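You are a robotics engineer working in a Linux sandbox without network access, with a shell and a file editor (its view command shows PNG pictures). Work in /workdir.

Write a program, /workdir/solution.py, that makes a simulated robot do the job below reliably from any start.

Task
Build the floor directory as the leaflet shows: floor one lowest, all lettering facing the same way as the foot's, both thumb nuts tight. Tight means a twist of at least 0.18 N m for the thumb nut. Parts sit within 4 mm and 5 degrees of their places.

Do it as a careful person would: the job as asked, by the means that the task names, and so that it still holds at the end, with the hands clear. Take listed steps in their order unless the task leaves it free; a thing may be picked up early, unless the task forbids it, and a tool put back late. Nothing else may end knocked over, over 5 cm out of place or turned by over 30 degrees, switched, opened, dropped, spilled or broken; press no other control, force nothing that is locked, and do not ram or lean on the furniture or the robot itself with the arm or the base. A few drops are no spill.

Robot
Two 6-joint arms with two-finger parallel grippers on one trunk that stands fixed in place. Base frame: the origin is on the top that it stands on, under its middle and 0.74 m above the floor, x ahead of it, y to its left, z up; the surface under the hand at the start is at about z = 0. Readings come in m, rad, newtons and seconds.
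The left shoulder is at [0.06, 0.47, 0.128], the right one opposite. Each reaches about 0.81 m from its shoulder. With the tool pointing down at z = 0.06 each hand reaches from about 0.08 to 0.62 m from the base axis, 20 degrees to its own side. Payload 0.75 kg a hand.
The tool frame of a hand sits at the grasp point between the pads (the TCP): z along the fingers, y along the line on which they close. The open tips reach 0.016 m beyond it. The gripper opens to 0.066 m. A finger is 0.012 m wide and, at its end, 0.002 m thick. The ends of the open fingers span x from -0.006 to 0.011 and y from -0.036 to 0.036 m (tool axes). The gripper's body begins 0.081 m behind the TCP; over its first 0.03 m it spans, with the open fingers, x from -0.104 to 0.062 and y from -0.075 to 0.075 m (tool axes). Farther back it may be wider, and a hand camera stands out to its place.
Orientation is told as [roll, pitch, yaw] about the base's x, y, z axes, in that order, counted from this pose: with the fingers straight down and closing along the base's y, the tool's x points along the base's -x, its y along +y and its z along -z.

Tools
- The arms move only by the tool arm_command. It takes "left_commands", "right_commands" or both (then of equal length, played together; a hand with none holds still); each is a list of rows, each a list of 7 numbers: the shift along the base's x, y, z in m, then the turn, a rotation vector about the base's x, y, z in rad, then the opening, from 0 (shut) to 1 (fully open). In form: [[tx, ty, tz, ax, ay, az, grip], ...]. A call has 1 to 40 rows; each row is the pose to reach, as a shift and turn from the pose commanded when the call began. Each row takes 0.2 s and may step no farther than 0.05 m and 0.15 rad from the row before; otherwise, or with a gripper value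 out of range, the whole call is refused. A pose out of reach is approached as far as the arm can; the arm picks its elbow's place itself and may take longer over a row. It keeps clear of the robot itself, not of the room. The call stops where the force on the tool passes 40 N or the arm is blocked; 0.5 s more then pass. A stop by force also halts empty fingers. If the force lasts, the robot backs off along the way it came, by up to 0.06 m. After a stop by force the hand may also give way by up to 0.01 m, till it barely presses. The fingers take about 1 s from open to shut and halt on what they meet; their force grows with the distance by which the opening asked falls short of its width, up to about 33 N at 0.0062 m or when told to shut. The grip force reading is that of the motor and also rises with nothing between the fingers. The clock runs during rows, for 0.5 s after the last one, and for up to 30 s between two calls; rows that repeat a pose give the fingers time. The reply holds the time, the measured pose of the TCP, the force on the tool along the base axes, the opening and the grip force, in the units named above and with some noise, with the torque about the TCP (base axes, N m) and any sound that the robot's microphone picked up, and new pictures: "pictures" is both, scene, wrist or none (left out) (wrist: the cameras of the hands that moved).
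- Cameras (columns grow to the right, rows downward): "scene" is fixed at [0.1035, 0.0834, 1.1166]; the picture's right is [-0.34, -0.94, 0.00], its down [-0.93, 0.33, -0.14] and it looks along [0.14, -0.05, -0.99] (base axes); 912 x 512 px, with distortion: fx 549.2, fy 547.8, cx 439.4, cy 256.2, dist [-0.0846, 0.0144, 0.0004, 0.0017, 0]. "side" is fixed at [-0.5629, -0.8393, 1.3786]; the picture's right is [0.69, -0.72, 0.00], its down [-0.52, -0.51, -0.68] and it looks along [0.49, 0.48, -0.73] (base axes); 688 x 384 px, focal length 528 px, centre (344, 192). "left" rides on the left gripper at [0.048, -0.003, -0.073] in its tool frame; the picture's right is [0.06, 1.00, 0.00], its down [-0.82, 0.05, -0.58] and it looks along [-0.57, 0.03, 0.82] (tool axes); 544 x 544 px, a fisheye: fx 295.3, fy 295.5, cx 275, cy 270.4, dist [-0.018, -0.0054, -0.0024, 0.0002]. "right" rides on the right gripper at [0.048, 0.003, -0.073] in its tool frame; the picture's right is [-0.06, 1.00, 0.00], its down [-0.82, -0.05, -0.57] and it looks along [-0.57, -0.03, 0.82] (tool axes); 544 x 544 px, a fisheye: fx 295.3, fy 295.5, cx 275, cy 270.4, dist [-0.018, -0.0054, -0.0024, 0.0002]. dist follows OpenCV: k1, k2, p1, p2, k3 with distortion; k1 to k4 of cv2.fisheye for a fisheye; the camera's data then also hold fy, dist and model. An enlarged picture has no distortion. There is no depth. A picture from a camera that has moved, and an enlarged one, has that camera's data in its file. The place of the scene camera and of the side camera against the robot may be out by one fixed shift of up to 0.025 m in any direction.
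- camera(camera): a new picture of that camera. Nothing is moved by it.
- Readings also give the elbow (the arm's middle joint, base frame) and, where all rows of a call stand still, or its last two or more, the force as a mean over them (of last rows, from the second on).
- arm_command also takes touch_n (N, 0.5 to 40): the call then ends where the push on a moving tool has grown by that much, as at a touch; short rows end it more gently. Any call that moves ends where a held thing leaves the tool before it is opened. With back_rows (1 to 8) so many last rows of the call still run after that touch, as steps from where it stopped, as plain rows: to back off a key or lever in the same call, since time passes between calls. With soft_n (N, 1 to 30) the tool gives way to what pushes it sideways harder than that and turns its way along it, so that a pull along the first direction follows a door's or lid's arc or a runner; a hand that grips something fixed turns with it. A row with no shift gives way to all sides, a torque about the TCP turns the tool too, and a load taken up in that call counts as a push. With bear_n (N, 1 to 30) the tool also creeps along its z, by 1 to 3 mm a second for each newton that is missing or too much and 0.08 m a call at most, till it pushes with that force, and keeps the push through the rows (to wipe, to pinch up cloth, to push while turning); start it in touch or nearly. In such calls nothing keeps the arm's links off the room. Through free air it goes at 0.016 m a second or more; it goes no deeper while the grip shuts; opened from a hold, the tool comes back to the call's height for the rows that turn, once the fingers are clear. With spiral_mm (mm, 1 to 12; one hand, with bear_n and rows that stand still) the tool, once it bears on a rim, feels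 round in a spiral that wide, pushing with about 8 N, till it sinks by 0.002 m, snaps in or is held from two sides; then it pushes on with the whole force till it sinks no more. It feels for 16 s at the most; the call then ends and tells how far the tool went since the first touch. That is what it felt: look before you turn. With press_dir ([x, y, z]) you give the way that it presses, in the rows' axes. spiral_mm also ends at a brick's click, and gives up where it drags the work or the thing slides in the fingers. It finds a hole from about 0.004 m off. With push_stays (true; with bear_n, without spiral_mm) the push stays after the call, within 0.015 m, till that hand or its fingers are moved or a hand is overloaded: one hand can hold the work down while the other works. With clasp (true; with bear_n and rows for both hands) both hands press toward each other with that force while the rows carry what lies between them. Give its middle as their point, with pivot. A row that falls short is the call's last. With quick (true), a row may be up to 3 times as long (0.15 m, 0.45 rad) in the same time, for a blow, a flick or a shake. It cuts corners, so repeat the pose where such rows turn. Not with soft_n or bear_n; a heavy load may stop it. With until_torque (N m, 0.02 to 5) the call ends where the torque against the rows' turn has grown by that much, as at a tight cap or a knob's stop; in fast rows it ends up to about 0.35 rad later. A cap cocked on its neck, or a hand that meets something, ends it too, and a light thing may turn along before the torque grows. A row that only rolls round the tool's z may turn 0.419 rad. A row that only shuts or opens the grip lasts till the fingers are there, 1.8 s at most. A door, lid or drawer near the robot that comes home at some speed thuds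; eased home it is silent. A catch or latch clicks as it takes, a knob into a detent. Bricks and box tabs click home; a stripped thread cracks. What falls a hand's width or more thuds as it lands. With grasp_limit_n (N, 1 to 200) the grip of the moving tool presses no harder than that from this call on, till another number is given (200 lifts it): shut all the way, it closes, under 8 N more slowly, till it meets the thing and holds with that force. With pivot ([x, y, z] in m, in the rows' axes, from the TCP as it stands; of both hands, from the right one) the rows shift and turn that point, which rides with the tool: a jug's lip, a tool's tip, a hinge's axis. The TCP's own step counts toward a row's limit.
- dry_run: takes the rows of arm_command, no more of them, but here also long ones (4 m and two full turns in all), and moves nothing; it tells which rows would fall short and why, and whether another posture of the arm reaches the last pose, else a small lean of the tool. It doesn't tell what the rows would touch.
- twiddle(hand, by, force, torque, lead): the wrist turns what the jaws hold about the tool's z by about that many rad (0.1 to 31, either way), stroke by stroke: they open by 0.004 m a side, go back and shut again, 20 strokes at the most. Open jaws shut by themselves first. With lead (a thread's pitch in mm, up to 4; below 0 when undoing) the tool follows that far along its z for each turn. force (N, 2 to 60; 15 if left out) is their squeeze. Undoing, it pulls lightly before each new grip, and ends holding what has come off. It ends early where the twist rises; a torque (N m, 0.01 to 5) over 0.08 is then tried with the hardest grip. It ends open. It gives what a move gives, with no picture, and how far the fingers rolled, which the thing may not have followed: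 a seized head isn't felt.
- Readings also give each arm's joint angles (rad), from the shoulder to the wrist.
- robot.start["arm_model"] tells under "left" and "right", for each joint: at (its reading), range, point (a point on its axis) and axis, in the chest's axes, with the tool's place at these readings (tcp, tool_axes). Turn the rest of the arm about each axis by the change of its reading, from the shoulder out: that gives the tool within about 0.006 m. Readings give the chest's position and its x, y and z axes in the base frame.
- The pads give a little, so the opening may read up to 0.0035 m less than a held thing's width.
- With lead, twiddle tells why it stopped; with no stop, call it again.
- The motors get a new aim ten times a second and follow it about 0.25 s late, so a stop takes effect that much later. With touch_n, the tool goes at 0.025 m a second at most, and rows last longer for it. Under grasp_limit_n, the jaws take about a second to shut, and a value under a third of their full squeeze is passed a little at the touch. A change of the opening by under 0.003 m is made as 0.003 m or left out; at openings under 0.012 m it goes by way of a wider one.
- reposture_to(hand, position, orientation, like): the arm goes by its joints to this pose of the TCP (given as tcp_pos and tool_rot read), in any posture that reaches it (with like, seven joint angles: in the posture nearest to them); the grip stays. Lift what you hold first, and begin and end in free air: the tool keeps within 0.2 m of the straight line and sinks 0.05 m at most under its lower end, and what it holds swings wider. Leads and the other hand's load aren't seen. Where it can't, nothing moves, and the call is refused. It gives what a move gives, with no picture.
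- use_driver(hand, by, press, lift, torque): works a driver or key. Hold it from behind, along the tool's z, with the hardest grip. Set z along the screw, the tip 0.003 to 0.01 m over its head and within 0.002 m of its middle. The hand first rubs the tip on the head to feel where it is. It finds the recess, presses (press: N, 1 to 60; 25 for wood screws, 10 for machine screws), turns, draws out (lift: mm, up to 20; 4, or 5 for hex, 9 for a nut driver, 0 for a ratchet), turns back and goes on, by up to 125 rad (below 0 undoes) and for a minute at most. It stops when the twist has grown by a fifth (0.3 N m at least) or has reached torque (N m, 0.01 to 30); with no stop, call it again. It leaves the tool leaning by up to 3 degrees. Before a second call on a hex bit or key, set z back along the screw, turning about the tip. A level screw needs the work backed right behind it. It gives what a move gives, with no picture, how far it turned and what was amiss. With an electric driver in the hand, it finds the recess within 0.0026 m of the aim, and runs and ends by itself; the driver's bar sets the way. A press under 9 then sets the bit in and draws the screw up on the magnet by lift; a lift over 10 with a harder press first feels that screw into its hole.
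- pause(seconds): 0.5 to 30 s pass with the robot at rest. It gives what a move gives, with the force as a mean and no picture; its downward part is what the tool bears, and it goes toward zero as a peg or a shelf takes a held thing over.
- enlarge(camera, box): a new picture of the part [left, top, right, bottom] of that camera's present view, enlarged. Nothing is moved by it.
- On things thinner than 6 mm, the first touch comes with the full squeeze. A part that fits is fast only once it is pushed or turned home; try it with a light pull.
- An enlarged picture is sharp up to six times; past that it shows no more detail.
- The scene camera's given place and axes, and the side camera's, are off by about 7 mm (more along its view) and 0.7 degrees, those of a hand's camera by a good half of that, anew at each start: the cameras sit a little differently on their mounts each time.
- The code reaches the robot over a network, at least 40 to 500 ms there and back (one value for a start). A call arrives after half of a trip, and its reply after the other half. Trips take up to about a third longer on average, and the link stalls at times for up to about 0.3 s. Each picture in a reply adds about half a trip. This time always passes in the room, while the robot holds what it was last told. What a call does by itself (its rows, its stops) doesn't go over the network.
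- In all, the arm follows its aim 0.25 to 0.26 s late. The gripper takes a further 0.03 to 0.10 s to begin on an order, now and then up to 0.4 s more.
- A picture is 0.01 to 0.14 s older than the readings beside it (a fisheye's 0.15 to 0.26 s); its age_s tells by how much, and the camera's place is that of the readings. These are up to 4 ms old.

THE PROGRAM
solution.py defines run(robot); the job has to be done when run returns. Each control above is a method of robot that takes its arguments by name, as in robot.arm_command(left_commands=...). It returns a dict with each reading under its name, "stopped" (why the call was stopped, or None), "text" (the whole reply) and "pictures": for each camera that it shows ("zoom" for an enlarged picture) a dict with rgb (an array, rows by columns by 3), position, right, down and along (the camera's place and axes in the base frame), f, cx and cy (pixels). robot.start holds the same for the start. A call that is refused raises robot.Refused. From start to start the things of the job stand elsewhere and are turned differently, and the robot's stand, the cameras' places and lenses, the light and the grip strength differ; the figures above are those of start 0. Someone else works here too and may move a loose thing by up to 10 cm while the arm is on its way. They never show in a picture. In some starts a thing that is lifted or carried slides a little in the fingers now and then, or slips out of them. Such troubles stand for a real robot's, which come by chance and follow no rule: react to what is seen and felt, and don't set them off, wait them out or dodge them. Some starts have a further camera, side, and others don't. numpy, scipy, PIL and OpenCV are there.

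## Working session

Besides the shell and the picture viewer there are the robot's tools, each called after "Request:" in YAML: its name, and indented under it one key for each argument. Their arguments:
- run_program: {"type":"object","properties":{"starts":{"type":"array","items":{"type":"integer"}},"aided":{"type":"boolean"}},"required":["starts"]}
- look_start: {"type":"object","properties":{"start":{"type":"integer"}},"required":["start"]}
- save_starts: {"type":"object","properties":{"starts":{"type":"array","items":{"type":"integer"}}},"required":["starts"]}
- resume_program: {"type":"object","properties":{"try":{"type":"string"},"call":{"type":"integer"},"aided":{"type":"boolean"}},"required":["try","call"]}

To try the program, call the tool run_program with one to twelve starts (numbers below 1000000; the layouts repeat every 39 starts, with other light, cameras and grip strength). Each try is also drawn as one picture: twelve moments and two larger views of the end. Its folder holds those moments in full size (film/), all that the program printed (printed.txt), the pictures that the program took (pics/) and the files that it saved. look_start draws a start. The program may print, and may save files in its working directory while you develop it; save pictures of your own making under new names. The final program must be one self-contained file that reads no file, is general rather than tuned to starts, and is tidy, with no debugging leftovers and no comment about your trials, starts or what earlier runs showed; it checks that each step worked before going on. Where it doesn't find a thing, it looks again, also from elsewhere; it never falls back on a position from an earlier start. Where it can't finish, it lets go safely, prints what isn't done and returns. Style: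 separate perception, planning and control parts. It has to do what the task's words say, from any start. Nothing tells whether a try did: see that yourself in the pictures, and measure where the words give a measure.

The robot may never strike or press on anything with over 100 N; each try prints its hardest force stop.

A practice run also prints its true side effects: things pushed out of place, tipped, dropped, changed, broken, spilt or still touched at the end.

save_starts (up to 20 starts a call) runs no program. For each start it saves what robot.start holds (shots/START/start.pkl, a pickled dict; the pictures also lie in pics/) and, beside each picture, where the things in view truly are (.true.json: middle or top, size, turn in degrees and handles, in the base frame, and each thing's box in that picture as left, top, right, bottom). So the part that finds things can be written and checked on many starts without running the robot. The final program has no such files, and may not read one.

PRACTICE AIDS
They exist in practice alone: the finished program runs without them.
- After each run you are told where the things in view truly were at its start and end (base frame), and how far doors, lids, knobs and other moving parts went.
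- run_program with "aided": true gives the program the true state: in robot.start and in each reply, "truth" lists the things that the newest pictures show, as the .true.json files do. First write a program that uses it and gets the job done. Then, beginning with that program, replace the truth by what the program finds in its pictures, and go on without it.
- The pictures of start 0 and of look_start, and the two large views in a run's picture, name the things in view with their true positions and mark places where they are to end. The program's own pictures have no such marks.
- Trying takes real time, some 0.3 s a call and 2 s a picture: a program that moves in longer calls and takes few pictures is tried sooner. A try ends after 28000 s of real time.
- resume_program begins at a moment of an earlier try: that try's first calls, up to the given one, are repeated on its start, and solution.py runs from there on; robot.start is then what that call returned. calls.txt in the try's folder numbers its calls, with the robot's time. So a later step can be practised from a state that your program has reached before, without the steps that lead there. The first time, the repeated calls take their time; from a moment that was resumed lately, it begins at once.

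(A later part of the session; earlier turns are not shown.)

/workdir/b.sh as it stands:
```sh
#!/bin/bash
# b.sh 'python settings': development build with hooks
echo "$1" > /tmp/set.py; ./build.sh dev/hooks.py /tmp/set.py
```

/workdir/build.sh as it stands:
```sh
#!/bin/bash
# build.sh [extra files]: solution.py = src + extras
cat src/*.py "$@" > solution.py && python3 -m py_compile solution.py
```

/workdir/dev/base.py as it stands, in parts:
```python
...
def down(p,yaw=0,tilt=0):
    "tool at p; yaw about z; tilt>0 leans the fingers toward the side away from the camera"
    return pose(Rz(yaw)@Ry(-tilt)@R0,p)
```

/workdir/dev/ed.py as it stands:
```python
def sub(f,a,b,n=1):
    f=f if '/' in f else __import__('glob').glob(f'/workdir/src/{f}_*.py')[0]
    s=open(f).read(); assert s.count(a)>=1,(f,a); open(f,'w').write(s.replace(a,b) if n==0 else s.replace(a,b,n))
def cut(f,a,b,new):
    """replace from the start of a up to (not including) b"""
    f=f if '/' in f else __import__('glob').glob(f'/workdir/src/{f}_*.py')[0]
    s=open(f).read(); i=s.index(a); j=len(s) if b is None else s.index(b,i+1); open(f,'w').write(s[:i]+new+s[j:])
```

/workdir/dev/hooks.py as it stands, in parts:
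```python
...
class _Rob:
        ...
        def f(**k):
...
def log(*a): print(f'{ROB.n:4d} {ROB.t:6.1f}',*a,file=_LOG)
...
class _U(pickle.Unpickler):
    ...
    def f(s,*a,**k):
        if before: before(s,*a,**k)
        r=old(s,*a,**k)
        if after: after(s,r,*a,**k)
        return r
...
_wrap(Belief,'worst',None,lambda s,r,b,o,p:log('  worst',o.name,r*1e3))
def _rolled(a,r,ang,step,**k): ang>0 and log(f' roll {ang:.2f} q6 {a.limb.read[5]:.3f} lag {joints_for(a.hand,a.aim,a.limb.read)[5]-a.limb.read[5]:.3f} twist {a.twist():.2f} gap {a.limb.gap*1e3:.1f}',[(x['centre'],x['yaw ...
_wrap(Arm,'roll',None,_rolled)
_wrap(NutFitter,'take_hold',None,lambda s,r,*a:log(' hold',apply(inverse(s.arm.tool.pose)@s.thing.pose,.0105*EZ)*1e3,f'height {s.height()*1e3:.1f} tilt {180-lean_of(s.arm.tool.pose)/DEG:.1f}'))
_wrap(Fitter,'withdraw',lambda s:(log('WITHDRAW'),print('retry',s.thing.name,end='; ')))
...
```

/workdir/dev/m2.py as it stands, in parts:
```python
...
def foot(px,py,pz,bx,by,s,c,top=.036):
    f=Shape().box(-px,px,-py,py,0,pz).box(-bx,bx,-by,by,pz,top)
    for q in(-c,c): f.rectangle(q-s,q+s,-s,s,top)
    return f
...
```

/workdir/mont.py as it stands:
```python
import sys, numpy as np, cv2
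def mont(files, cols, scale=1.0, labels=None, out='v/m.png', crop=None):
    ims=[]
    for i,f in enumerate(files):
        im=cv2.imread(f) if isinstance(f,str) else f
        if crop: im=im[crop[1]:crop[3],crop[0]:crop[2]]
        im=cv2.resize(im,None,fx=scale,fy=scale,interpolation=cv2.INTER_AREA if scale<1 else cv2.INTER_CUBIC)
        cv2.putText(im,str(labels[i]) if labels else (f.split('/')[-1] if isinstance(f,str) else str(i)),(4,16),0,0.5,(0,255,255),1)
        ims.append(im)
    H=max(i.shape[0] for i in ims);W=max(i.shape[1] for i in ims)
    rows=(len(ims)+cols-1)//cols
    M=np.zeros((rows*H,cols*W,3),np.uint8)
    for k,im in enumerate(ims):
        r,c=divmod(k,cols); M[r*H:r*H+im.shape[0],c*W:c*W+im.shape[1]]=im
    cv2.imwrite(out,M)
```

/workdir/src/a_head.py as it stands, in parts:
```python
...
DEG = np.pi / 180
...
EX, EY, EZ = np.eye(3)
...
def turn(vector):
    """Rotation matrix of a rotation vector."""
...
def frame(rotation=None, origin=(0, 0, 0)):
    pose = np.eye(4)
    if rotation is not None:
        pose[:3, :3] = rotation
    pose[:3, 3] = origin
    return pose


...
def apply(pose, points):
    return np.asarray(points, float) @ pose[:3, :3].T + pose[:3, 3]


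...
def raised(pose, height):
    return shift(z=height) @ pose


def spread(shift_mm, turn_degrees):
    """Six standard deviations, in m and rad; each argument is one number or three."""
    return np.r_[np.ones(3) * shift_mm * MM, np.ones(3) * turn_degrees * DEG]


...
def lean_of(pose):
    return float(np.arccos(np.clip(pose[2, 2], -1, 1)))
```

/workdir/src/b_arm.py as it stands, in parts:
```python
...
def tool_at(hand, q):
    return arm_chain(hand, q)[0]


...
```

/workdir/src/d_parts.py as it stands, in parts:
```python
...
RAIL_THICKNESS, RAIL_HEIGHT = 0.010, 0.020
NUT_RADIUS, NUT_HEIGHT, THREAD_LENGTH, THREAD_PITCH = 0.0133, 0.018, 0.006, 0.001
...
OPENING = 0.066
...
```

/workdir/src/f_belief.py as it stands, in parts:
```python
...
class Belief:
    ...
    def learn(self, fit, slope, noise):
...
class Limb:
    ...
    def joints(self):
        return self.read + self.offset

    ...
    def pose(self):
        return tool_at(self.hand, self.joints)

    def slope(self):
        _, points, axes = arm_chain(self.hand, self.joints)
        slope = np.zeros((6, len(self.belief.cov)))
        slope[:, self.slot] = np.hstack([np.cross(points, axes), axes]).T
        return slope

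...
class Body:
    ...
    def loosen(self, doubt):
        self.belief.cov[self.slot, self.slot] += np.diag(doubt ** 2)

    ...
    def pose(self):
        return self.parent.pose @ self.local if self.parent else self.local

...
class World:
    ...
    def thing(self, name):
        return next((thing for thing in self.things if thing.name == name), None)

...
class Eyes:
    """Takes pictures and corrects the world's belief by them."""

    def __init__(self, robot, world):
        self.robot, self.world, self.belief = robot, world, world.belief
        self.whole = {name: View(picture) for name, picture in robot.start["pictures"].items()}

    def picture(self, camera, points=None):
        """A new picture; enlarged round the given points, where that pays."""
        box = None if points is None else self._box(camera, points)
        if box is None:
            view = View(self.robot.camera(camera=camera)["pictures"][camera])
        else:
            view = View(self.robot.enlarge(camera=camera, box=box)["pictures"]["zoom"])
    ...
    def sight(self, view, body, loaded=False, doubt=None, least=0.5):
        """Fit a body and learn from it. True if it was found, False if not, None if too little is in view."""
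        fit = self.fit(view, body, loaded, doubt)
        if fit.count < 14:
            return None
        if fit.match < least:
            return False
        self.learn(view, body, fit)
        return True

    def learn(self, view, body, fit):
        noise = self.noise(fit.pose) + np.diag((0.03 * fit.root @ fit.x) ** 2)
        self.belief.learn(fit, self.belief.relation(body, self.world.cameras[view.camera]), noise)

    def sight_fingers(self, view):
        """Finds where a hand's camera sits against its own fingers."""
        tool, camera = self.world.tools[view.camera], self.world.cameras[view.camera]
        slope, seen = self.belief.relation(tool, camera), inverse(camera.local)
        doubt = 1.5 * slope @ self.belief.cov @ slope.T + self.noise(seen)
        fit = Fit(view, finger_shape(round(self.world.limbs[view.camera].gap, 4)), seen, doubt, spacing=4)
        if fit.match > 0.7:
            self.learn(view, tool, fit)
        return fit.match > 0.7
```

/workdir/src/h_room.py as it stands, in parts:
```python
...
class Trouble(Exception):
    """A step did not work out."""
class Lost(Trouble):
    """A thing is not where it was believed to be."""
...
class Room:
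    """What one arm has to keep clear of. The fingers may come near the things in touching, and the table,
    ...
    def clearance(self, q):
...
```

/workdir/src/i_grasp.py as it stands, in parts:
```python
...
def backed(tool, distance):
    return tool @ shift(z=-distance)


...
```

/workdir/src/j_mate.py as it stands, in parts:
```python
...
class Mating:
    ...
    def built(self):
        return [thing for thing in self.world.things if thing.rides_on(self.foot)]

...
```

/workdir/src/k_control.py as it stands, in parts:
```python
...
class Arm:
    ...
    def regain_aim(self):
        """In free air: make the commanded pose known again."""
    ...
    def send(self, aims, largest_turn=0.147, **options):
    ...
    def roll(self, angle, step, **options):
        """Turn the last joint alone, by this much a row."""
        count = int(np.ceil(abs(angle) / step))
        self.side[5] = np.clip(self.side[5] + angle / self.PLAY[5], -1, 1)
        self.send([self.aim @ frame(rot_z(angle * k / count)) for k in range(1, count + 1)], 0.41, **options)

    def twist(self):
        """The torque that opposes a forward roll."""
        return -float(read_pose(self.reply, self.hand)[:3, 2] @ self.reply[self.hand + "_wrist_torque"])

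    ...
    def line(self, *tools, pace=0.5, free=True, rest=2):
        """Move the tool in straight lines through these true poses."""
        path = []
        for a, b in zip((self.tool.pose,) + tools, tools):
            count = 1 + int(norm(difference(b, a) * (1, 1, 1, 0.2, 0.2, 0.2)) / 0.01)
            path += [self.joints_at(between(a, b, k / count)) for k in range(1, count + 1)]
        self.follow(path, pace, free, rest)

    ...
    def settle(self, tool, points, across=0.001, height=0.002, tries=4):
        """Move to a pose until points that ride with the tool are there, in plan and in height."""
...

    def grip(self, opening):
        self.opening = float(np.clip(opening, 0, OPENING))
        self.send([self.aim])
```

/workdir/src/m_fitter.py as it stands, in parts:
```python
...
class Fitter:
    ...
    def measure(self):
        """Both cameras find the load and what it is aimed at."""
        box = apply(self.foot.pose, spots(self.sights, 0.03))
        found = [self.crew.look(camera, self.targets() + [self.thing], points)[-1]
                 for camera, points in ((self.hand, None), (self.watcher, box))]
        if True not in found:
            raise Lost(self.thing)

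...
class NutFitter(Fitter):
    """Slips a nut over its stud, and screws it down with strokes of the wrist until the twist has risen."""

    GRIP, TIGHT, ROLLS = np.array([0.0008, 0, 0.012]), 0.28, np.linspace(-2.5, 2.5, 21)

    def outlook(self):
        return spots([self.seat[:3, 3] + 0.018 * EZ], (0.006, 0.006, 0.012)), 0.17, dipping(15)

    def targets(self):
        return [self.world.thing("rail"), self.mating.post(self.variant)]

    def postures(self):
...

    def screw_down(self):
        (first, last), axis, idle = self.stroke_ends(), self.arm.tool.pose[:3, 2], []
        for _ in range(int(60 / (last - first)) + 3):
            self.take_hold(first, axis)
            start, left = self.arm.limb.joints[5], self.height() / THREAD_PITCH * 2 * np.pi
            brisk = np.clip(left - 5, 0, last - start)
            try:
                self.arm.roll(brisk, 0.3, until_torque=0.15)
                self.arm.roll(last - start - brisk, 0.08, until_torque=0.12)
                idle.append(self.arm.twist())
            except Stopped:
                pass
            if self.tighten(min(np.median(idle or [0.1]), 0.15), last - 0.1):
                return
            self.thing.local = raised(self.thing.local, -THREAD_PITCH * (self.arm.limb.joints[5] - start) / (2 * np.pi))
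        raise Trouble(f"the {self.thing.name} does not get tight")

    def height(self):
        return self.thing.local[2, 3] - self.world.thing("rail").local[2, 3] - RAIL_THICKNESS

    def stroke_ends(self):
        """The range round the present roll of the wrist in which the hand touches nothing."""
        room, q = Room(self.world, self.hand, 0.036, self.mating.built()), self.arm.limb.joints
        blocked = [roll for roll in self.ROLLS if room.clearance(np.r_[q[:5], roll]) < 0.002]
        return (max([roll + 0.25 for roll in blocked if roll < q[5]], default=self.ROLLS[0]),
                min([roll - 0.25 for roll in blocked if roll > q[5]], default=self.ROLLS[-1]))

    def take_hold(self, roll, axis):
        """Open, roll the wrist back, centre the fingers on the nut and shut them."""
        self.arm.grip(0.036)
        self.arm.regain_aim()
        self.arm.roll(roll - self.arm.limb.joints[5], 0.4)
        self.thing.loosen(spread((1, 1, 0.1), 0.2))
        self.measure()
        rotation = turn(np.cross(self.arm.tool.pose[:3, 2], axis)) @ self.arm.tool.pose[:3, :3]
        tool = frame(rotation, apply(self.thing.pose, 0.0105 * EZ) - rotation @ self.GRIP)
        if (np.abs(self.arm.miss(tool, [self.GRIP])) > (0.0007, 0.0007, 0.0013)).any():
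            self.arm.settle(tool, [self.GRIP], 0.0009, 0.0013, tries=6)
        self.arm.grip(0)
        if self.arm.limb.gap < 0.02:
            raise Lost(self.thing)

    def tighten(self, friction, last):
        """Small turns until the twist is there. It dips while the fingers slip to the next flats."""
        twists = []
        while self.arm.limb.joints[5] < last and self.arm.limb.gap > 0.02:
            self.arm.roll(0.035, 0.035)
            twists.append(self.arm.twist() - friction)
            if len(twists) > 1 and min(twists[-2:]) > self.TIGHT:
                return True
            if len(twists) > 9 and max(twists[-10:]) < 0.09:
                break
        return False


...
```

```bash
cd /workdir && PYTHONPATH=dev python3 - <<'E'
from ed import *
sub('f','''    def slope(self):
        slope = self.parent.slope() if self.parent''','''    def base(self):
        """The thing, on the table or in a hand, that this one rides on."""
        return self.parent.base() if self.parent and self.parent.shape else self

    def slope(self):
        slope = self.parent.slope() if self.parent''')
sub('f','''    """Takes pictures and corrects the world's belief by them."""

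''','''    """Takes pictures and corrects the world's belief by them."""

    NUDGED, SLIPPED = spread((7, 7, 0), (0, 0, 2)), spread((6, 0.3, 6), (3, 8, 1))

''')
sub('f','''        if fit.count < 14:
            return None
        if fit.match < least:
            return False
        self.learn(view, body, fit)
        return True
''','''        if fit.count < 14:
            return None
        if fit.match < 0.75 and doubt is None and self.catch_up(view, body.base()):
            fit = self.fit(view, body, loaded)
        if fit.match < least:
            return False
        self.learn(view, body, fit)
        return True

    def catch_up(self, view, body):
        """Follow a body that has slid, on the table or in the fingers, farther than was reckoned with."""
        narrow, cov = self.fit(view, body, loaded=True), self.belief.cov.copy()
        body.loosen(self.SLIPPED if body.parent else self.NUDGED)
        wide = self.fit(view, body, loaded=True)
        if wide.count > 25 and wide.match > max(0.72, narrow.match + 0.1):
            self.learn(view, body, wide)
            return True
        self.belief.cov = cov
        return False
''')
sub('k','''    def grip(self, opening):
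        self.opening = float(np.clip(opening, 0, OPENING))
        self.send([self.aim])''','''    def grip(self, opening, force=200):
        self.opening = float(np.clip(opening, 0, OPENING))
        self.send([self.aim], grasp_limit_n=force)''')
cut('m','    def screw_down(self):','    def tighten(','''    def screw_down(self):
        """Long strokes with a light grip run the nut down. A firm grip would tip the frame wherever the fingers
        stand askew to the stud, so the strokes that tighten it keep to the rolls at which they close level."""
        axis, idle, resisted = self.arm.tool.pose[:3, 2], [], False
        long, level = self.stroke_ends(1.0), self.stroke_ends(0.09)
        for _ in range(40):
            firm = resisted or self.height() < 0.0002
            first, last = level if firm else long
            self.take_hold(first, axis, 200 if firm else self.LIGHT)
            start, resisted = self.arm.limb.joints[5], False
            brisk = 0 if firm else np.clip(self.height() / THREAD_PITCH * 2 * np.pi - 5, 0, last - start)
            try:
                self.arm.roll(brisk, 0.3, until_torque=0.15)
                self.arm.roll(last - start - brisk, 0.08, until_torque=0.1)
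                idle.append(self.arm.twist())
            except Stopped:
                resisted = not firm
            if firm and self.tighten(min(np.median(idle or [0.1]), 0.15), last + 0.2):
                return
            self.thing.local = raised(self.thing.local, -THREAD_PITCH * (self.arm.limb.joints[5] - start) / (2 * np.pi))
        raise Trouble(f"the {self.thing.name} does not get tight")

    def height(self):
        return self.thing.local[2, 3] - self.world.thing("rail").local[2, 3] - RAIL_THICKNESS

    def stroke_ends(self, slant):
        """The longest range of the wrist's roll in which the hand touches nothing and closes with little slant."""
        room, q = Room(self.world, self.hand, self.OPEN, self.mating.built()), self.arm.limb.joints
        blocked = [roll for roll in self.ROLLS if room.clearance(np.r_[q[:5], roll]) < 0.002]
        rolls = np.arange(max([roll + 0.25 for roll in blocked if roll < q[5]], default=self.ROLLS[0]),
                          min([roll - 0.25 for roll in blocked if roll > q[5]], default=self.ROLLS[-1]), 0.05)
        level = [abs(tool_at(self.hand, np.r_[q[:5], roll])[2, 1]) < slant for roll in rolls]
        runs = [[roll for roll, _ in run] for fit, run in itertools.groupby(zip(rolls, level), lambda item: item[1]) if fit]
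        longest = max(runs, key=len, default=[q[5]])
        return min(longest[0], longest[-1] - 0.8), longest[-1]

    def take_hold(self, roll, axis, force):
        """Open, draw back, roll the wrist back, centre the fingers on the nut and shut them."""
        arm = self.arm
        arm.grip(self.OPEN)
        arm.regain_aim()
        arm.line(backed(arm.tool.pose, 0.014), rest=0)
        arm.roll(roll - arm.limb.joints[5], 0.4)
        self.foot.loosen(spread((1, 1, 0), (0, 0, 0.3)))
        self.thing.loosen(spread((0.5, 0.5, 0.1), 0.2))
        self.measure()
        rotation = turn(np.cross(arm.tool.pose[:3, 2], axis)) @ arm.tool.pose[:3, :3]
        tool = frame(rotation, apply(self.thing.pose, 0.0105 * EZ) - rotation @ self.GRIP)
        arm.settle(tool, [self.GRIP], 0.0009, 0.0013, tries=6)
        arm.grip(0, force)
        if arm.limb.gap < 0.02:
            raise Lost(self.thing)

''')
sub('m','''    GRIP, TIGHT, ROLLS = np.array([0.0008, 0, 0.012]), 0.28, np.linspace(-2.5, 2.5, 21)''','''    GRIP, OPEN, LIGHT, TIGHT, ROLLS = np.array([0.0008, 0, 0.012]), 0.038, 12, 0.28, np.linspace(-2.5, 2.5, 21)''')
sub('dev/hooks.py',"twist {a.twist():.2f} gap {a.limb.gap*1e3:.1f}',","twist {a.twist():.2f} gap {a.limb.gap*1e3:.1f}',apply(a.tool.pose,NutFitter.GRIP)*1e3,")
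sub('dev/hooks.py',"f'height {s.height()*1e3:.1f} tilt {180-lean_of(s.arm.tool.pose)/DEG:.1f}'))","f'height {s.height()*1e3:.1f} tilt {180-lean_of(s.arm.tool.pose)/DEG:.1f} force {a[2]}',apply(s.arm.tool.pose,s.GRIP)*1e3))\n_wrap(Eyes,'catch_up',None,lambda s,r,v,b:log('  CATCHUP',b.name,r))")
E
./b.sh 'SNAP=True'
```

```text
(no output)
```

Request:
resume_program:
  try: "runs/019_start2"
  call: 535
  aided: true

```text
start 2: the program ran to its end; ended at 1182 s after 195 calls; force stops 0; side effects: none; picture: runs/020_start2/film.png
truly, at the start (base frame, m): grooved post middle [0.243, -0.298, 0.123], turned 142.0 degrees; grooved post middle [0.2, -0.353, 0.123], turned -128.0 degrees; top rail middle [0.43, -0.309, 0.01], turned 82.0 degrees; floor slat middle [0.28, 0.247, 0.019], turned -88.0 degrees; floor slat middle [0.19, 0.244, 0.019], turned -88.0 degrees; floor slat middle [0.34, 0.249, 0.019], turned -88.0 degrees; floor slat middle [0.22, 0.245, 0.019], turned -88.0 degrees; floor slat middle [0.16, 0.243, 0.019], turned -88.0 degrees; floor slat middle [0.31, 0.248, 0.019], turned -88.0 degrees; floor slat middle [0.25, 0.246, 0.019], turned -88.0 degrees; welcome plate middle [0.37, 0.25, 0.029], turned -88.0 degrees; thumb nut middle [0.174, -0.094, 0.009], turned 55.0 degrees; thumb nut middle [0.16, -0.034, 0.009], turned -13.0 degrees; sign foot middle [0.33, -0.07, 0.018], turned -90.0 degrees; slat holder middle [0.265, 0.246, 0.007], turned -88.0 degrees; post holder middle [0.221, -0.326, 0.015], turned -128.0 degrees
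truly, at the end (base frame, m): grooved post middle [0.331, -0.179, 0.125], turned 90.0 degrees; grooved post middle [0.331, 0.039, 0.125], turned -90.0 degrees; top rail middle [0.332, -0.07, 0.23], turned -90.0 degrees; floor slat middle [0.33, -0.069, 0.049], turned -90.0 degrees; floor slat middle [0.33, -0.07, 0.075], turned -90.0 degrees; floor slat middle [0.33, -0.07, 0.101], turned -90.0 degrees; floor slat middle [0.331, -0.069, 0.127], turned -90.0 degrees; floor slat middle [0.331, -0.069, 0.153], turned -90.0 degrees; floor slat middle [0.332, -0.07, 0.179], turned -90.0 degrees; floor slat middle [0.332, -0.07, 0.205], turned -90.0 degrees; welcome plate middle [0.333, -0.07, 0.252], turned -90.0 degrees; thumb nut middle [0.332, 0.039, 0.239], turned 87.0 degrees; thumb nut middle [0.332, -0.179, 0.239], turned 24.0 degrees; sign foot middle [0.33, -0.07, 0.018], turned -90.0 degrees; post holder middle [0.221, -0.326, 0.015], turned -128.0 degrees; leaflet middle [0.641, -0.14, 0.133], turned -95.0 degrees
second nut 694 1127; plate 730 1181;
```

```bash
cd /workdir; grep -v "  fit\|measured\|travel" runs/020_start2/log.txt | cut -c1-200 | tail -60
```

```text
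 535  902.3 CHECKPOINT brought real 280
 539  913.3   CATCHUP foot False
 541  915.9  hover True [0.3 0.9 0.8] F [ 10.5 -16.8   9.1]
 543  915.9   worst rail [-0.2  0.4  0.1]
 543  915.9   worst second post [-0.3  0.5  0.1]
 546  921.0  hover True [-0.   0.1  0.2] F [ 11.1 -16.6   9.1]
 547  922.6  slide [-0.1  0.2  0.9] [ 0.2 -0.1 -0. ] F [  7.9 -12.1   4.4]
 559  934.4  hold [ 1.6 -0.9 11.9] height 6.1 tilt 9.7 force 12 [331.7  44.1 244.7]
 561  940.5  roll 4.95 q6 2.460 lag 0.010 twist 0.04 gap 25.4 [331.3  43.8 246.5] [([0.329, 0.039, 0.244], -177.0), ([0.329, -0.178, 0.238], 24.0)]
 574  957.3  hold [ 1.1  1.  11. ] height 5.4 tilt 9.5 force 12 [332.6  43.5 243.5]
 576  962.3  roll 4.94 q6 2.455 lag 0.014 twist 0.03 gap 25.0 [333.1  44.2 240.8] [([0.329, 0.04, 0.243], -85.0), ([0.33, -0.178, 0.238], 24.0)]
 588  978.0  hold [1.4 0.2 8.3] height 4.7 tilt 9.3 force 12 [332.5  44.6 240. ]
 590  982.9  roll 4.94 q6 2.459 lag 0.009 twist 0.04 gap 25.0 [333.   44.3 239.6] [([0.334, 0.039, 0.242], 4.0), ([0.333, -0.178, 0.239], 23.0)]
 599  994.2  hold [ 0.9 -0.6 11.4] height 4.0 tilt 9.5 force 12 [331.   44.1 242.3]
 601  999.3  roll 4.94 q6 2.456 lag 0.014 twist 0.03 gap 25.4 [329.6  44.3 243. ] [([0.327, 0.04, 0.242], 93.0), ([0.327, -0.179, 0.239], 24.0)]
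 613 1014.6  hold [ 1.7  0.3 12.1] height 3.2 tilt 9.6 force 12 [332.   45.5 242.2]
 615 1019.7  roll 4.93 q6 2.454 lag 0.013 twist 0.04 gap 25.0 [333.3  43.8 239.7] [([0.33, 0.039, 0.241], -176.0), ([0.33, -0.178, 0.238], 23.0)]
 625 1032.4  hold [ 1.6  0.  10.8] height 2.5 tilt 9.6 force 12 [331.6  44.8 240.1]
 627 1038.0  roll 4.95 q6 2.455 lag 0.015 twist 0.04 gap 25.4 [329.3  44.1 241.4] [([0.326, 0.04, 0.24], -87.0), ([0.326, -0.178, 0.239], 23.0)]
 639 1053.4  hold [ 0.6  0.3 10.8] height 1.7 tilt 9.6 force 12 [332.1  44.6 239.6]
 641 1058.8  roll 4.93 q6 2.464 lag 0.005 twist 0.06 gap 24.6 [332.5  42.7 235.6] [([0.329, 0.039, 0.239], 4.0), ([0.33, -0.178, 0.238], 24.0)]
 649 1068.4  hold [ 1.8  0.1 12.3] height 1.0 tilt 9.8 force 12 [331.6  44.5 240.1]
 650 1071.0  roll 1.28 q6 -1.199 lag 0.007 twist 0.05 gap 25.4 [330.4  46.8 240.8] [([0.324, 0.041, 0.239], -56.0), ([0.326, -0.177, 0.24], 24.0)]
 652 1083.8  roll 3.66 q6 2.457 lag 0.014 twist 0.26 gap 25.7 [330.2  46.3 243. ] [([0.332, 0.04, 0.239], 100.0), ([0.332, -0.178, 0.239], 23.0)]
 662 1096.3  hold [ 0.2 -0.7  8.2] height 0.3 tilt 9.4 force 12 [333.2  44.1 235.5]
 667 1102.8  roll 1.84 q6 -0.487 lag 0.008 twist 0.02 gap 37.8 [328.4  44.8 244.7] [([0.331, 0.04, 0.239], 100.0), ([0.33, -0.179, 0.238], 23.0)]
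 673 1109.2  hold [ 0.4 -0.4 12.9] height 0.3 tilt 9.6 force 200 [331.6  45.4 240. ]
 675 1111.1  roll 0.04 q6 -0.440 lag 0.031 twist 0.26 gap 25.4 [332.2  45.7 239.9] [([0.334, 0.039, 0.239], 96.0), ([0.334, -0.179, 0.239], 23.0)]
 676 1111.9  roll 0.04 q6 -0.388 lag 0.014 twist 0.03 gap 25.4 [332.   46.3 239.8] [([0.334, 0.039, 0.239], 95.0), ([0.334, -0.179, 0.239], 23.0)]
 677 1112.9  roll 0.04 q6 -0.363 lag 0.024 twist 0.14 gap 25.0 [331.9  46.9 239.6] [([0.334, 0.039, 0.239], 95.0), ([0.334, -0.179, 0.239], 23.0)]
 678 1113.7  roll 0.04 q6 -0.322 lag 0.017 twist 0.11 gap 24.6 [332.4  47.2 239.5] [([0.334, 0.039, 0.239], 95.0), ([0.334, -0.179, 0.239], 23.0)]
 679 1114.5  roll 0.04 q6 -0.286 lag 0.016 twist 0.01 gap 24.2 [332.9  47.3 239.4] [([0.335, 0.039, 0.239], 95.0), ([0.335, -0.179, 0.239], 23.0)]
 680 1115.4  roll 0.04 q6 -0.249 lag 0.015 twist 0.04 gap 23.4 [332.5  47.9 239.9] [([0.335, 0.039, 0.239], 95.0), ([0.335, -0.179, 0.239], 23.0)]
 681 1116.2  roll 0.04 q6 -0.216 lag 0.017 twist 0.16 gap 23.0 [333.1  48.2 239.8] [([0.336, 0.038, 0.239], 95.0), ([0.336, -0.18, 0.239], 23.0)]
 682 1117.0  roll 0.04 q6 -0.189 lag 0.024 twist 0.19 gap 23.0 [333.2  48.6 239.7] [([0.336, 0.038, 0.239], 95.0), ([0.336, -0.18, 0.239], 23.0)]
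 683 1117.9  roll 0.04 q6 -0.148 lag 0.019 twist 0.20 gap 22.6 [333.3  48.8 239.8] [([0.336, 0.038, 0.239], 94.0), ([0.336, -0.18, 0.239], 23.0)]
 684 1118.7  roll 0.04 q6 -0.120 lag 0.025 twist 0.24 gap 22.6 [333.1  49.  239.5] [([0.336, 0.038, 0.239], 93.0), ([0.336, -0.18, 0.239], 23.0)]
 685 1119.5  roll 0.04 q6 -0.085 lag 0.025 twist 0.24 gap 22.6 [333.   49.3 239.4] [([0.336, 0.038, 0.239], 92.0), ([0.336, -0.18, 0.239], 23.0)]
 686 1120.6  roll 0.04 q6 -0.047 lag 0.022 twist 0.24 gap 22.2 [332.7  49.5 240. ] [([0.335, 0.038, 0.24], 91.0), ([0.335, -0.18, 0.239], 23.0)]
 687 1121.4  roll 0.04 q6 -0.018 lag 0.029 twist 0.32 gap 22.2 [332.7  49.6 240.1] [([0.335, 0.038, 0.24], 91.0), ([0.335, -0.18, 0.239], 23.0)]
 688 1122.2  roll 0.04 q6 0.012 lag 0.033 twist 0.33 gap 22.2 [332.7  49.6 240.2] [([0.335, 0.038, 0.24], 90.0), ([0.335, -0.18, 0.239], 23.0)]
 689 1123.0  roll 0.04 q6 0.050 lag 0.030 twist 0.32 gap 22.2 [332.7  49.8 240.4] [([0.335, 0.038, 0.24], 89.0), ([0.335, -0.18, 0.239], 23.0)]
 690 1123.9  roll 0.04 q6 0.089 lag 0.027 twist 0.34 gap 22.2 [332.7  50.1 240.5] [([0.335, 0.037, 0.24], 88.0), ([0.335, -0.181, 0.239], 23.0)]
 691 1124.7  roll 0.04 q6 0.113 lag 0.037 twist 0.35 gap 22.2 [332.8  50.1 240.8] [([0.335, 0.037, 0.241], 87.0), ([0.335, -0.181, 0.239], 23.0)]
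 694 1127.2   CATCHUP foot False
 694 1127.2 CHECKPOINT after second nut real 638
 694 1127.2 STEP plate
 694 1127.2 CLOSE_ON left plate pad[-5.7  0.  33. ] z[0.67, 0.0, -0.74] x[0.7, -0.0, 0.7]
 703 1143.9  held pad[-6.2  0.  33.1] z[0.67, 0.0, -0.74] x[0.7, 0.0, 0.7] gap 5.1
 705 1145.9 BROUGHT ('left', array([ 1, -1,  0]))
 705 1145.9 CHECKPOINT brought real 662
 713 1165.5  hover True [-0.7 -0.2  0.2 -0.8 -0.4 -0.2] F [ 1.7 -2.7 -5.9]
 715 1165.5   worst rail [ 0.   0.6 -0. ]
 716 1167.7  slide [ 0.1 -0.8  1.7] [ 0.1 -0.1  0.1] F [ 5.7 -9.9  5.3]
 718 1169.1  slide [0.2 0.4 2.4] [ 0.1 -0.3  0.1] F [ 0.2 -2.5  0.5]
 720 1170.7  slide [-0.7  2.3 -0.2] [ 0.1  0.1 -0. ] F [-5.4 14.6 -5.8]
 722 1176.6  slide [-0.2  1.2 -0. ] [ 0.4 -0.  -0.1] F [-8.1 10.1 -4.3]
 724 1178.0  slide [1.4 0.2 1.3] [ 0.2 -0.4  0.1] F [ 6.1 -9.2  8.5]
 730 1181.3 CHECKPOINT after plate real 736
 730 1181.3 END real 736
```

View /workdir/runs/020_start2/film.png

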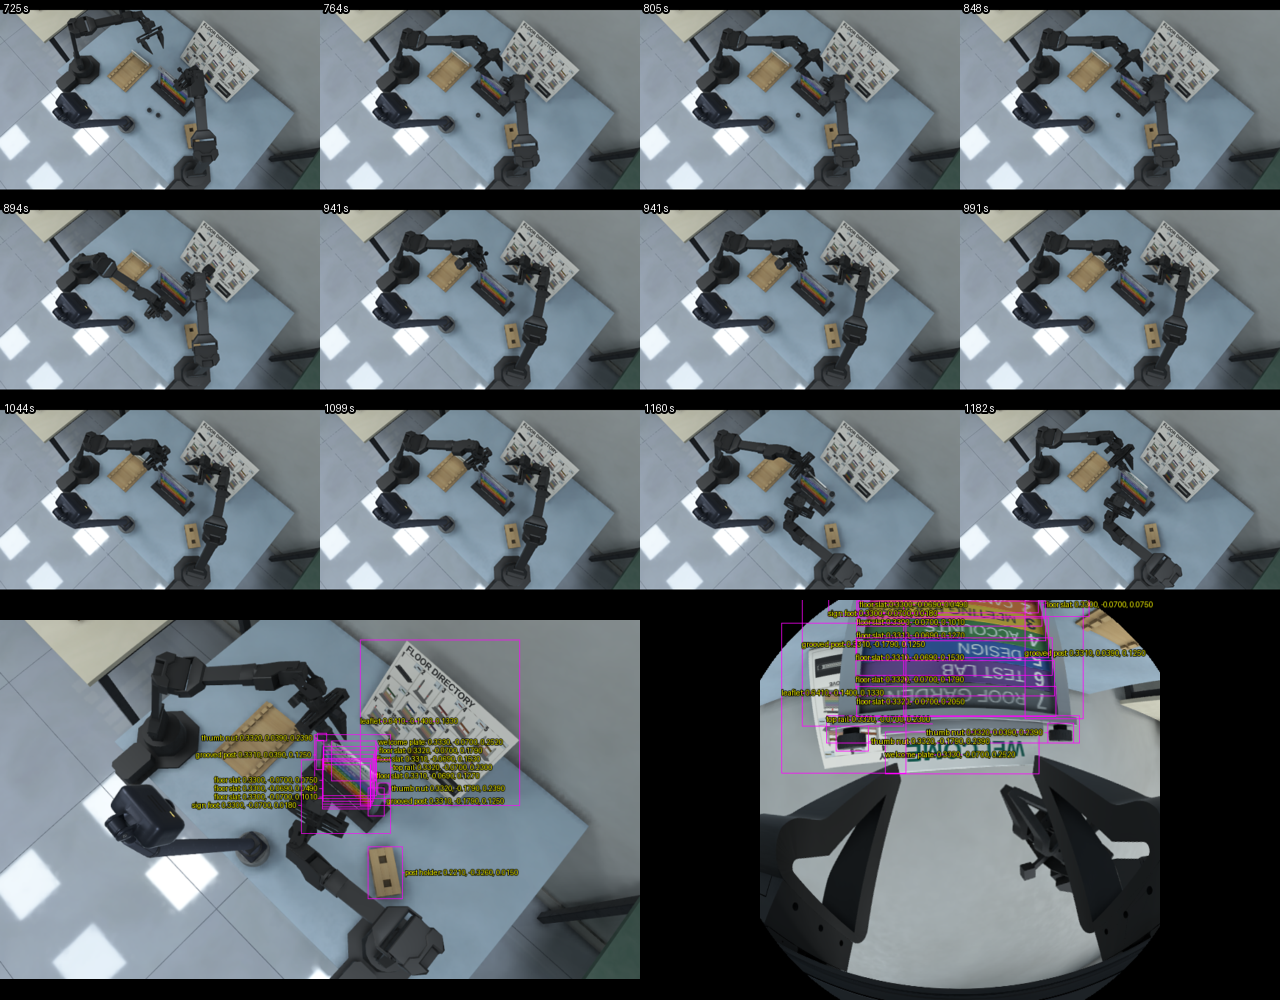

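```bash
cd /workdir && grep -n "rack\|foot\|STEP" runs/014_start2/log.txt | sed -n 1,22p | cut -c1-120; ls runs/014_start2/pics | head -30 | tr '\n' ' '; sed -n 1,80p src/c_fit.py
```

```text
2: 181  311.6 STEP yellow
5: 183  319.4   fit left  rack        n=1131 m=0.91 |x|=1.6 [-0.5 -1.3 -1.2] [-0.1 -0.  -0.1]
7: 185  321.7   fit left  rack        n=993 m=0.91 |x|=0.7 [ 0.3 -0.  -0.5] [-0.  -0.1  0. ]
61: 226  388.4   fit left  foot        n= 91 m=0.98 |x|=0.4 [-0.4  0.4  0. ] [ 0.  0. -0.]
64: 226  388.4 STEP green
67: 228  393.6   fit left  rack        n=1077 m=0.93 |x|=1.3 [ 0.2 -0.5 -1.5] [ 0.  -0.2  0.1]
69: 230  395.9   fit left  rack        n=1079 m=0.92 |x|=0.6 [-0.1 -0.1 -0.3] [ 0.  -0.1  0. ]
122: 272  474.9   fit left  foot        n= 53 m=0.91 |x|=0.5 [-0.3  0.3 -0.1] [0. 0. 0.]
125: 272  474.9 STEP blue
128: 274  480.3   fit left  rack        n=848 m=0.93 |x|=1.2 [ 0.3 -0.6 -1.1] [ 0.  -0.1  0.1]
130: 276  482.6   fit left  rack        n=757 m=0.93 |x|=0.4 [-0.  -0.  -0.1] [ 0.  -0.1  0. ]
176: 315  558.8   fit left  foot        n= 50 m=0.86 |x|=0.3 [-0.  -0.3 -0. ] [-0. -0. -0.]
179: 315  558.8 STEP purple
182: 317  565.0   fit left  rack        n=772 m=0.96 |x|=1.1 [-0.2 -0.7 -0.5] [-0.1 -0.1  0.1]
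184: 319  567.3   fit left  rack        n=662 m=0.96 |x|=0.7 [ 0.1 -0.3 -0.3] [ 0.  -0.1  0. ]
225: 348  616.3   fit right foot        n=  0 m=0.00 |x|=0.0 [0. 0. 0.] [0. 0. 0.]
228: 348  616.3 STEP grey
231: 350  620.5   fit left  rack        n=696 m=0.93 |x|=2.7 [ 0.2 -2.6 -0.4] [-0.2 -0.   0.1]
233: 352  622.8   fit left  rack        n=682 m=0.95 |x|=1.1 [-0.2 -0.6 -0.3] [-0.1  0.1 -0. ]
274: 384  669.5   fit right foot        n=  0 m=0.00 |x|=0.0 [0. 0. 0.] [0. 0. 0.]
277: 384  669.5 STEP rail
324: 418  724.9   fit left  foot        n= 55 m=0.91 |x|=0.4 [-0.2  0.2 -0.2] [0.  0.1 0. ]
213_left.json 213_left.png 215_left.json 215_left.png 217_left.json 217_left.png 223_left.json 223_left.png 226_right.json 226_right.png 228_right.json 228_right.png 237_right.json 237_right.png 238_left.json 238_left.png 241_right.json 241_right.png 242_left.json 242_left.png 245_right.json 245_right.png 246_zoom.json 246_zoom.png 254_right.json 254_right.png 255_zoom.json 255_zoom.png 262_left.json 262_left.png # ======================================================================================================
# Perception: pictures and the fitting of edges
# ======================================================================================================

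class View:
    """One picture with its lens. Points are given in the camera's frame: right, down, along."""

    def __init__(self, picture):
        self.rgb = np.asarray(picture["rgb"])
        self.size = np.array(self.rgb.shape[1::-1])
        self.focal = np.array([picture["f"], picture.get("fy", picture["f"])])
        self.centre = np.array([picture["cx"], picture["cy"]])
        self.dist = picture.get("dist")
        self.fisheye = picture.get("model") == "fisheye"
        u, _, v = np.linalg.svd(np.array([picture[k] for k in ("right", "down", "along")]).T)
        self.given = frame(u @ v, picture["position"])
        self.tone = cv2.GaussianBlur(np.sqrt(self.rgb.astype(np.float32) / 255 + 0.01), (0, 0), 0.7)
        self.logs = cv2.GaussianBlur(np.log(self.rgb.astype(np.float32) + 8), (0, 0), 0.7)

    def project(self, points):
        x, y, z = points[..., 0], points[..., 1], points[..., 2]
        if self.fisheye:
            radius = np.hypot(x, y) + 1e-12
            angle = np.arctan2(radius, z)
            a2, k = angle * angle, self.dist
            scale = angle * (1 + a2 * (k[0] + a2 * (k[1] + a2 * (k[2] + a2 * k[3])))) / radius
            x, y = x * scale, y * scale
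        else:
            z = np.maximum(z, 1e-4)
            x, y = x / z, y / z
            if self.dist is not None:
                k1, k2, p1, p2, k3 = self.dist
                r2 = np.minimum(x * x + y * y, 2.0)
                scale = 1 + r2 * (k1 + r2 * (k2 + r2 * k3))
                x, y = (x * scale + 2 * p1 * x * y + p2 * (r2 + 2 * x * x),
                        y * scale + p1 * (r2 + 2 * y * y) + 2 * p2 * x * y)
        return np.stack([x, y], -1) * self.focal + self.centre - 0.5

    def shows(self, points, margin=3):
        pixels = self.project(points)
        inside = ((pixels > margin) & (pixels < self.size - 1 - margin)).all(-1) & (points[..., 2] > 0.005)
        if self.fisheye:
            inside &= np.linalg.norm(pixels - self.centre, axis=-1) < 1.01 * self.focal[0]
        return inside

    def sample(self, image, pixels):
        pixels = pixels.astype(np.float32)
        grid = pixels.reshape(len(pixels), -1, 2)
        values = cv2.remap(image, grid[..., 0], grid[..., 1], cv2.INTER_LINEAR, borderMode=cv2.BORDER_REPLICATE)
        return values.reshape(pixels.shape[:-1] + image.shape[2:])

    def colours(self, points):
        return self.sample(self.logs, self.project(points))

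    def edges_across(self, pixels, normals, reach, count=6):
        """The clearest edges on a search line through each pixel: their offsets and strengths (0 to 1)."""
        steps = np.arange(-reach - 2, reach + 3)
        tangents = normals[:, ::-1] * (1, -1)
        line = pixels[:, None] + steps[None, :, None] * normals[:, None]
        strips = np.array([self.sample(self.tone, line + t * tangents[:, None]) for t in (-3, -1.5, 0, 1.5, 3)])
        profile = strips.mean(0)
        slope = np.linalg.norm(profile[:, 2:] - profile[:, :-2], axis=-1)
        skew = np.linalg.norm(strips[-1] - strips[0], axis=-1)[:, 2:-2] / 3
        before, here, after = slope[:, :-2], slope[:, 1:-1], slope[:, 2:]
        clear = np.maximum(here - 1.5 * skew - 0.006, 0) * ((here > before) & (here >= after))
        fine = 0.5 * (before - after) / np.minimum(before - 2 * here + after, -1e-9)
        best = np.argsort(-clear, axis=1)[:, :count]
        offsets = np.take_along_axis(steps[2:-2] + np.clip(fine, -0.5, 0.5), best, 1)
        strength = np.take_along_axis(clear, best, 1)
        top = strength[:, :1] + 1e-9
        return offsets, strength / (strength + 0.012) * (0.6 + 0.4 * strength / top)


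class Shape:
    """A rigid thing in its own frame: edges to look for, convex solids that hide what is behind them,
    and blocks (pose and half sizes) that the arms keep clear of."""

    def __init__(self):
        self.lines, self.rods, self.solids, self.blocks = [], [], [], []
```

```bash
cd /workdir && awk '$1<40' runs/013_start5/log.txt | grep "fit" | tail -14 | cut -c1-90; ls runs/013_start5/pics | grep png | head -14 | tr '\n' ' '; ls runs/013_start5/pics | wc -l; du -sh runs; df -h . | tail -1
```

```text
  31   75.0   fit right first post  n=363 m=0.51 |x|=1.5 [-1.1  0.6 -2.4] [-0.  -0.1  0.8]
  31   75.0   fit right first post  n=229 m=0.79 |x|=1.5 [ 0.6  1.1 -2.3] [-0.1  0.   0.8]
  31   75.0   fit right first post  n=222 m=0.85 |x|=1.5 [ 1.  -0.6 -2.4] [0.1 0.1 0.8]
  31   75.0   fit right first post  n=326 m=0.92 |x|=1.7 [-0.7 -1.1 -2.8] [ 0.1 -0.1  0.4]
  31   75.0   fit right first post  n=326 m=0.91 |x|=1.7 [-0.8 -1.2 -2.8] [ 0.1 -0.   0.4]
  31   75.0   fit right second post n=262 m=0.95 |x|=1.1 [-0.5  0.7 -1.6] [0.  0.1 0.2]
  31   75.0   fit right second post n=189 m=0.88 |x|=0.8 [ 0.5  0.2 -1.2] [0.  0.  0.2]
  31   75.0   fit right second post n=202 m=0.84 |x|=0.7 [ 0.2 -0.5 -1.1] [ 0.  -0.   0.2]
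  31   75.0   fit right second post n=285 m=0.58 |x|=0.8 [-0.5 -0.2 -1.2] [-0.  -0.   0.2]
  31   75.0   fit right second post n=262 m=0.95 |x|=1.1 [-0.5  0.7 -1.6] [0.  0.1 0.2]
  33   79.8   fit right holder      n=278 m=0.96 |x|=1.3 [ 0.2 -0.   0.1] [0.1 0.2 0.1]
  33   79.8   fit right first post  n=101 m=0.92 |x|=0.6 [0.1 0.1 0.2] [-0.1  0.1 -0.1]
  35   82.4   fit right holder      n=371 m=0.91 |x|=1.1 [-0.6  0.3  1.2] [ 0.1  0.1 -0. ]
  35   82.4   fit right first post  n=152 m=0.90 |x|=0.4 [0.1 0.1 0.2] [ 0.1 -0.  -0.1]
000_left.png 000_right.png 000_scene.png 000_side.png 006_left.png 009_left.png 016_right.png 019_right.png 022_left.png 025_left.png 028_right.png 031_right.png 032_scene.png 034_zoom.png 102
1.3G	runs
/dev/vda        252G  3.0G   79G   4% /
```

```bash
cd /workdir && awk '$1>20 && $1<31' runs/013_start5/log.txt | grep "fit" | cut -c1-70 | uniq -w 12; ls runs/013_start5/pics | grep png | sed -n 12,22p | tr '\n' ' '; python3 -c "
from mont import mont
import glob
fs=[f for f in sorted(glob.glob('runs/013_start5/pics/*.png')) if 22<=int(f.split('/')[-1][:3])<=40][:8]
mont(fs,4,0.55,None,'v/a.png',crop=(0,0,544,544))"
```

```text
  22   53.0   fit right foot        n=292 m=0.97 |x|=1.0 [-5.4 14.  -2
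  24   60.9   fit right foot        n= 94 m=0.88 |x|=0.6 [-1.4  0.  -0
  25   60.9   fit scene foot        n=165 m=0.77 |x|=1.1 [ -2.8  11.  
  27   68.1   fit left  foot        n=471 m=0.95 |x|=1.8 [-0.1  3.5 -1
  29   72.2   fit left  rack        n=1938 m=0.97 |x|=1.8 [-0.6  1.1  
031_right.png 032_scene.png 034_zoom.png 037_zoom.png 039_zoom.png 042_right.png 044_right.png 050_right.png 054_right.png 055_zoom.png 059_right.png 
```

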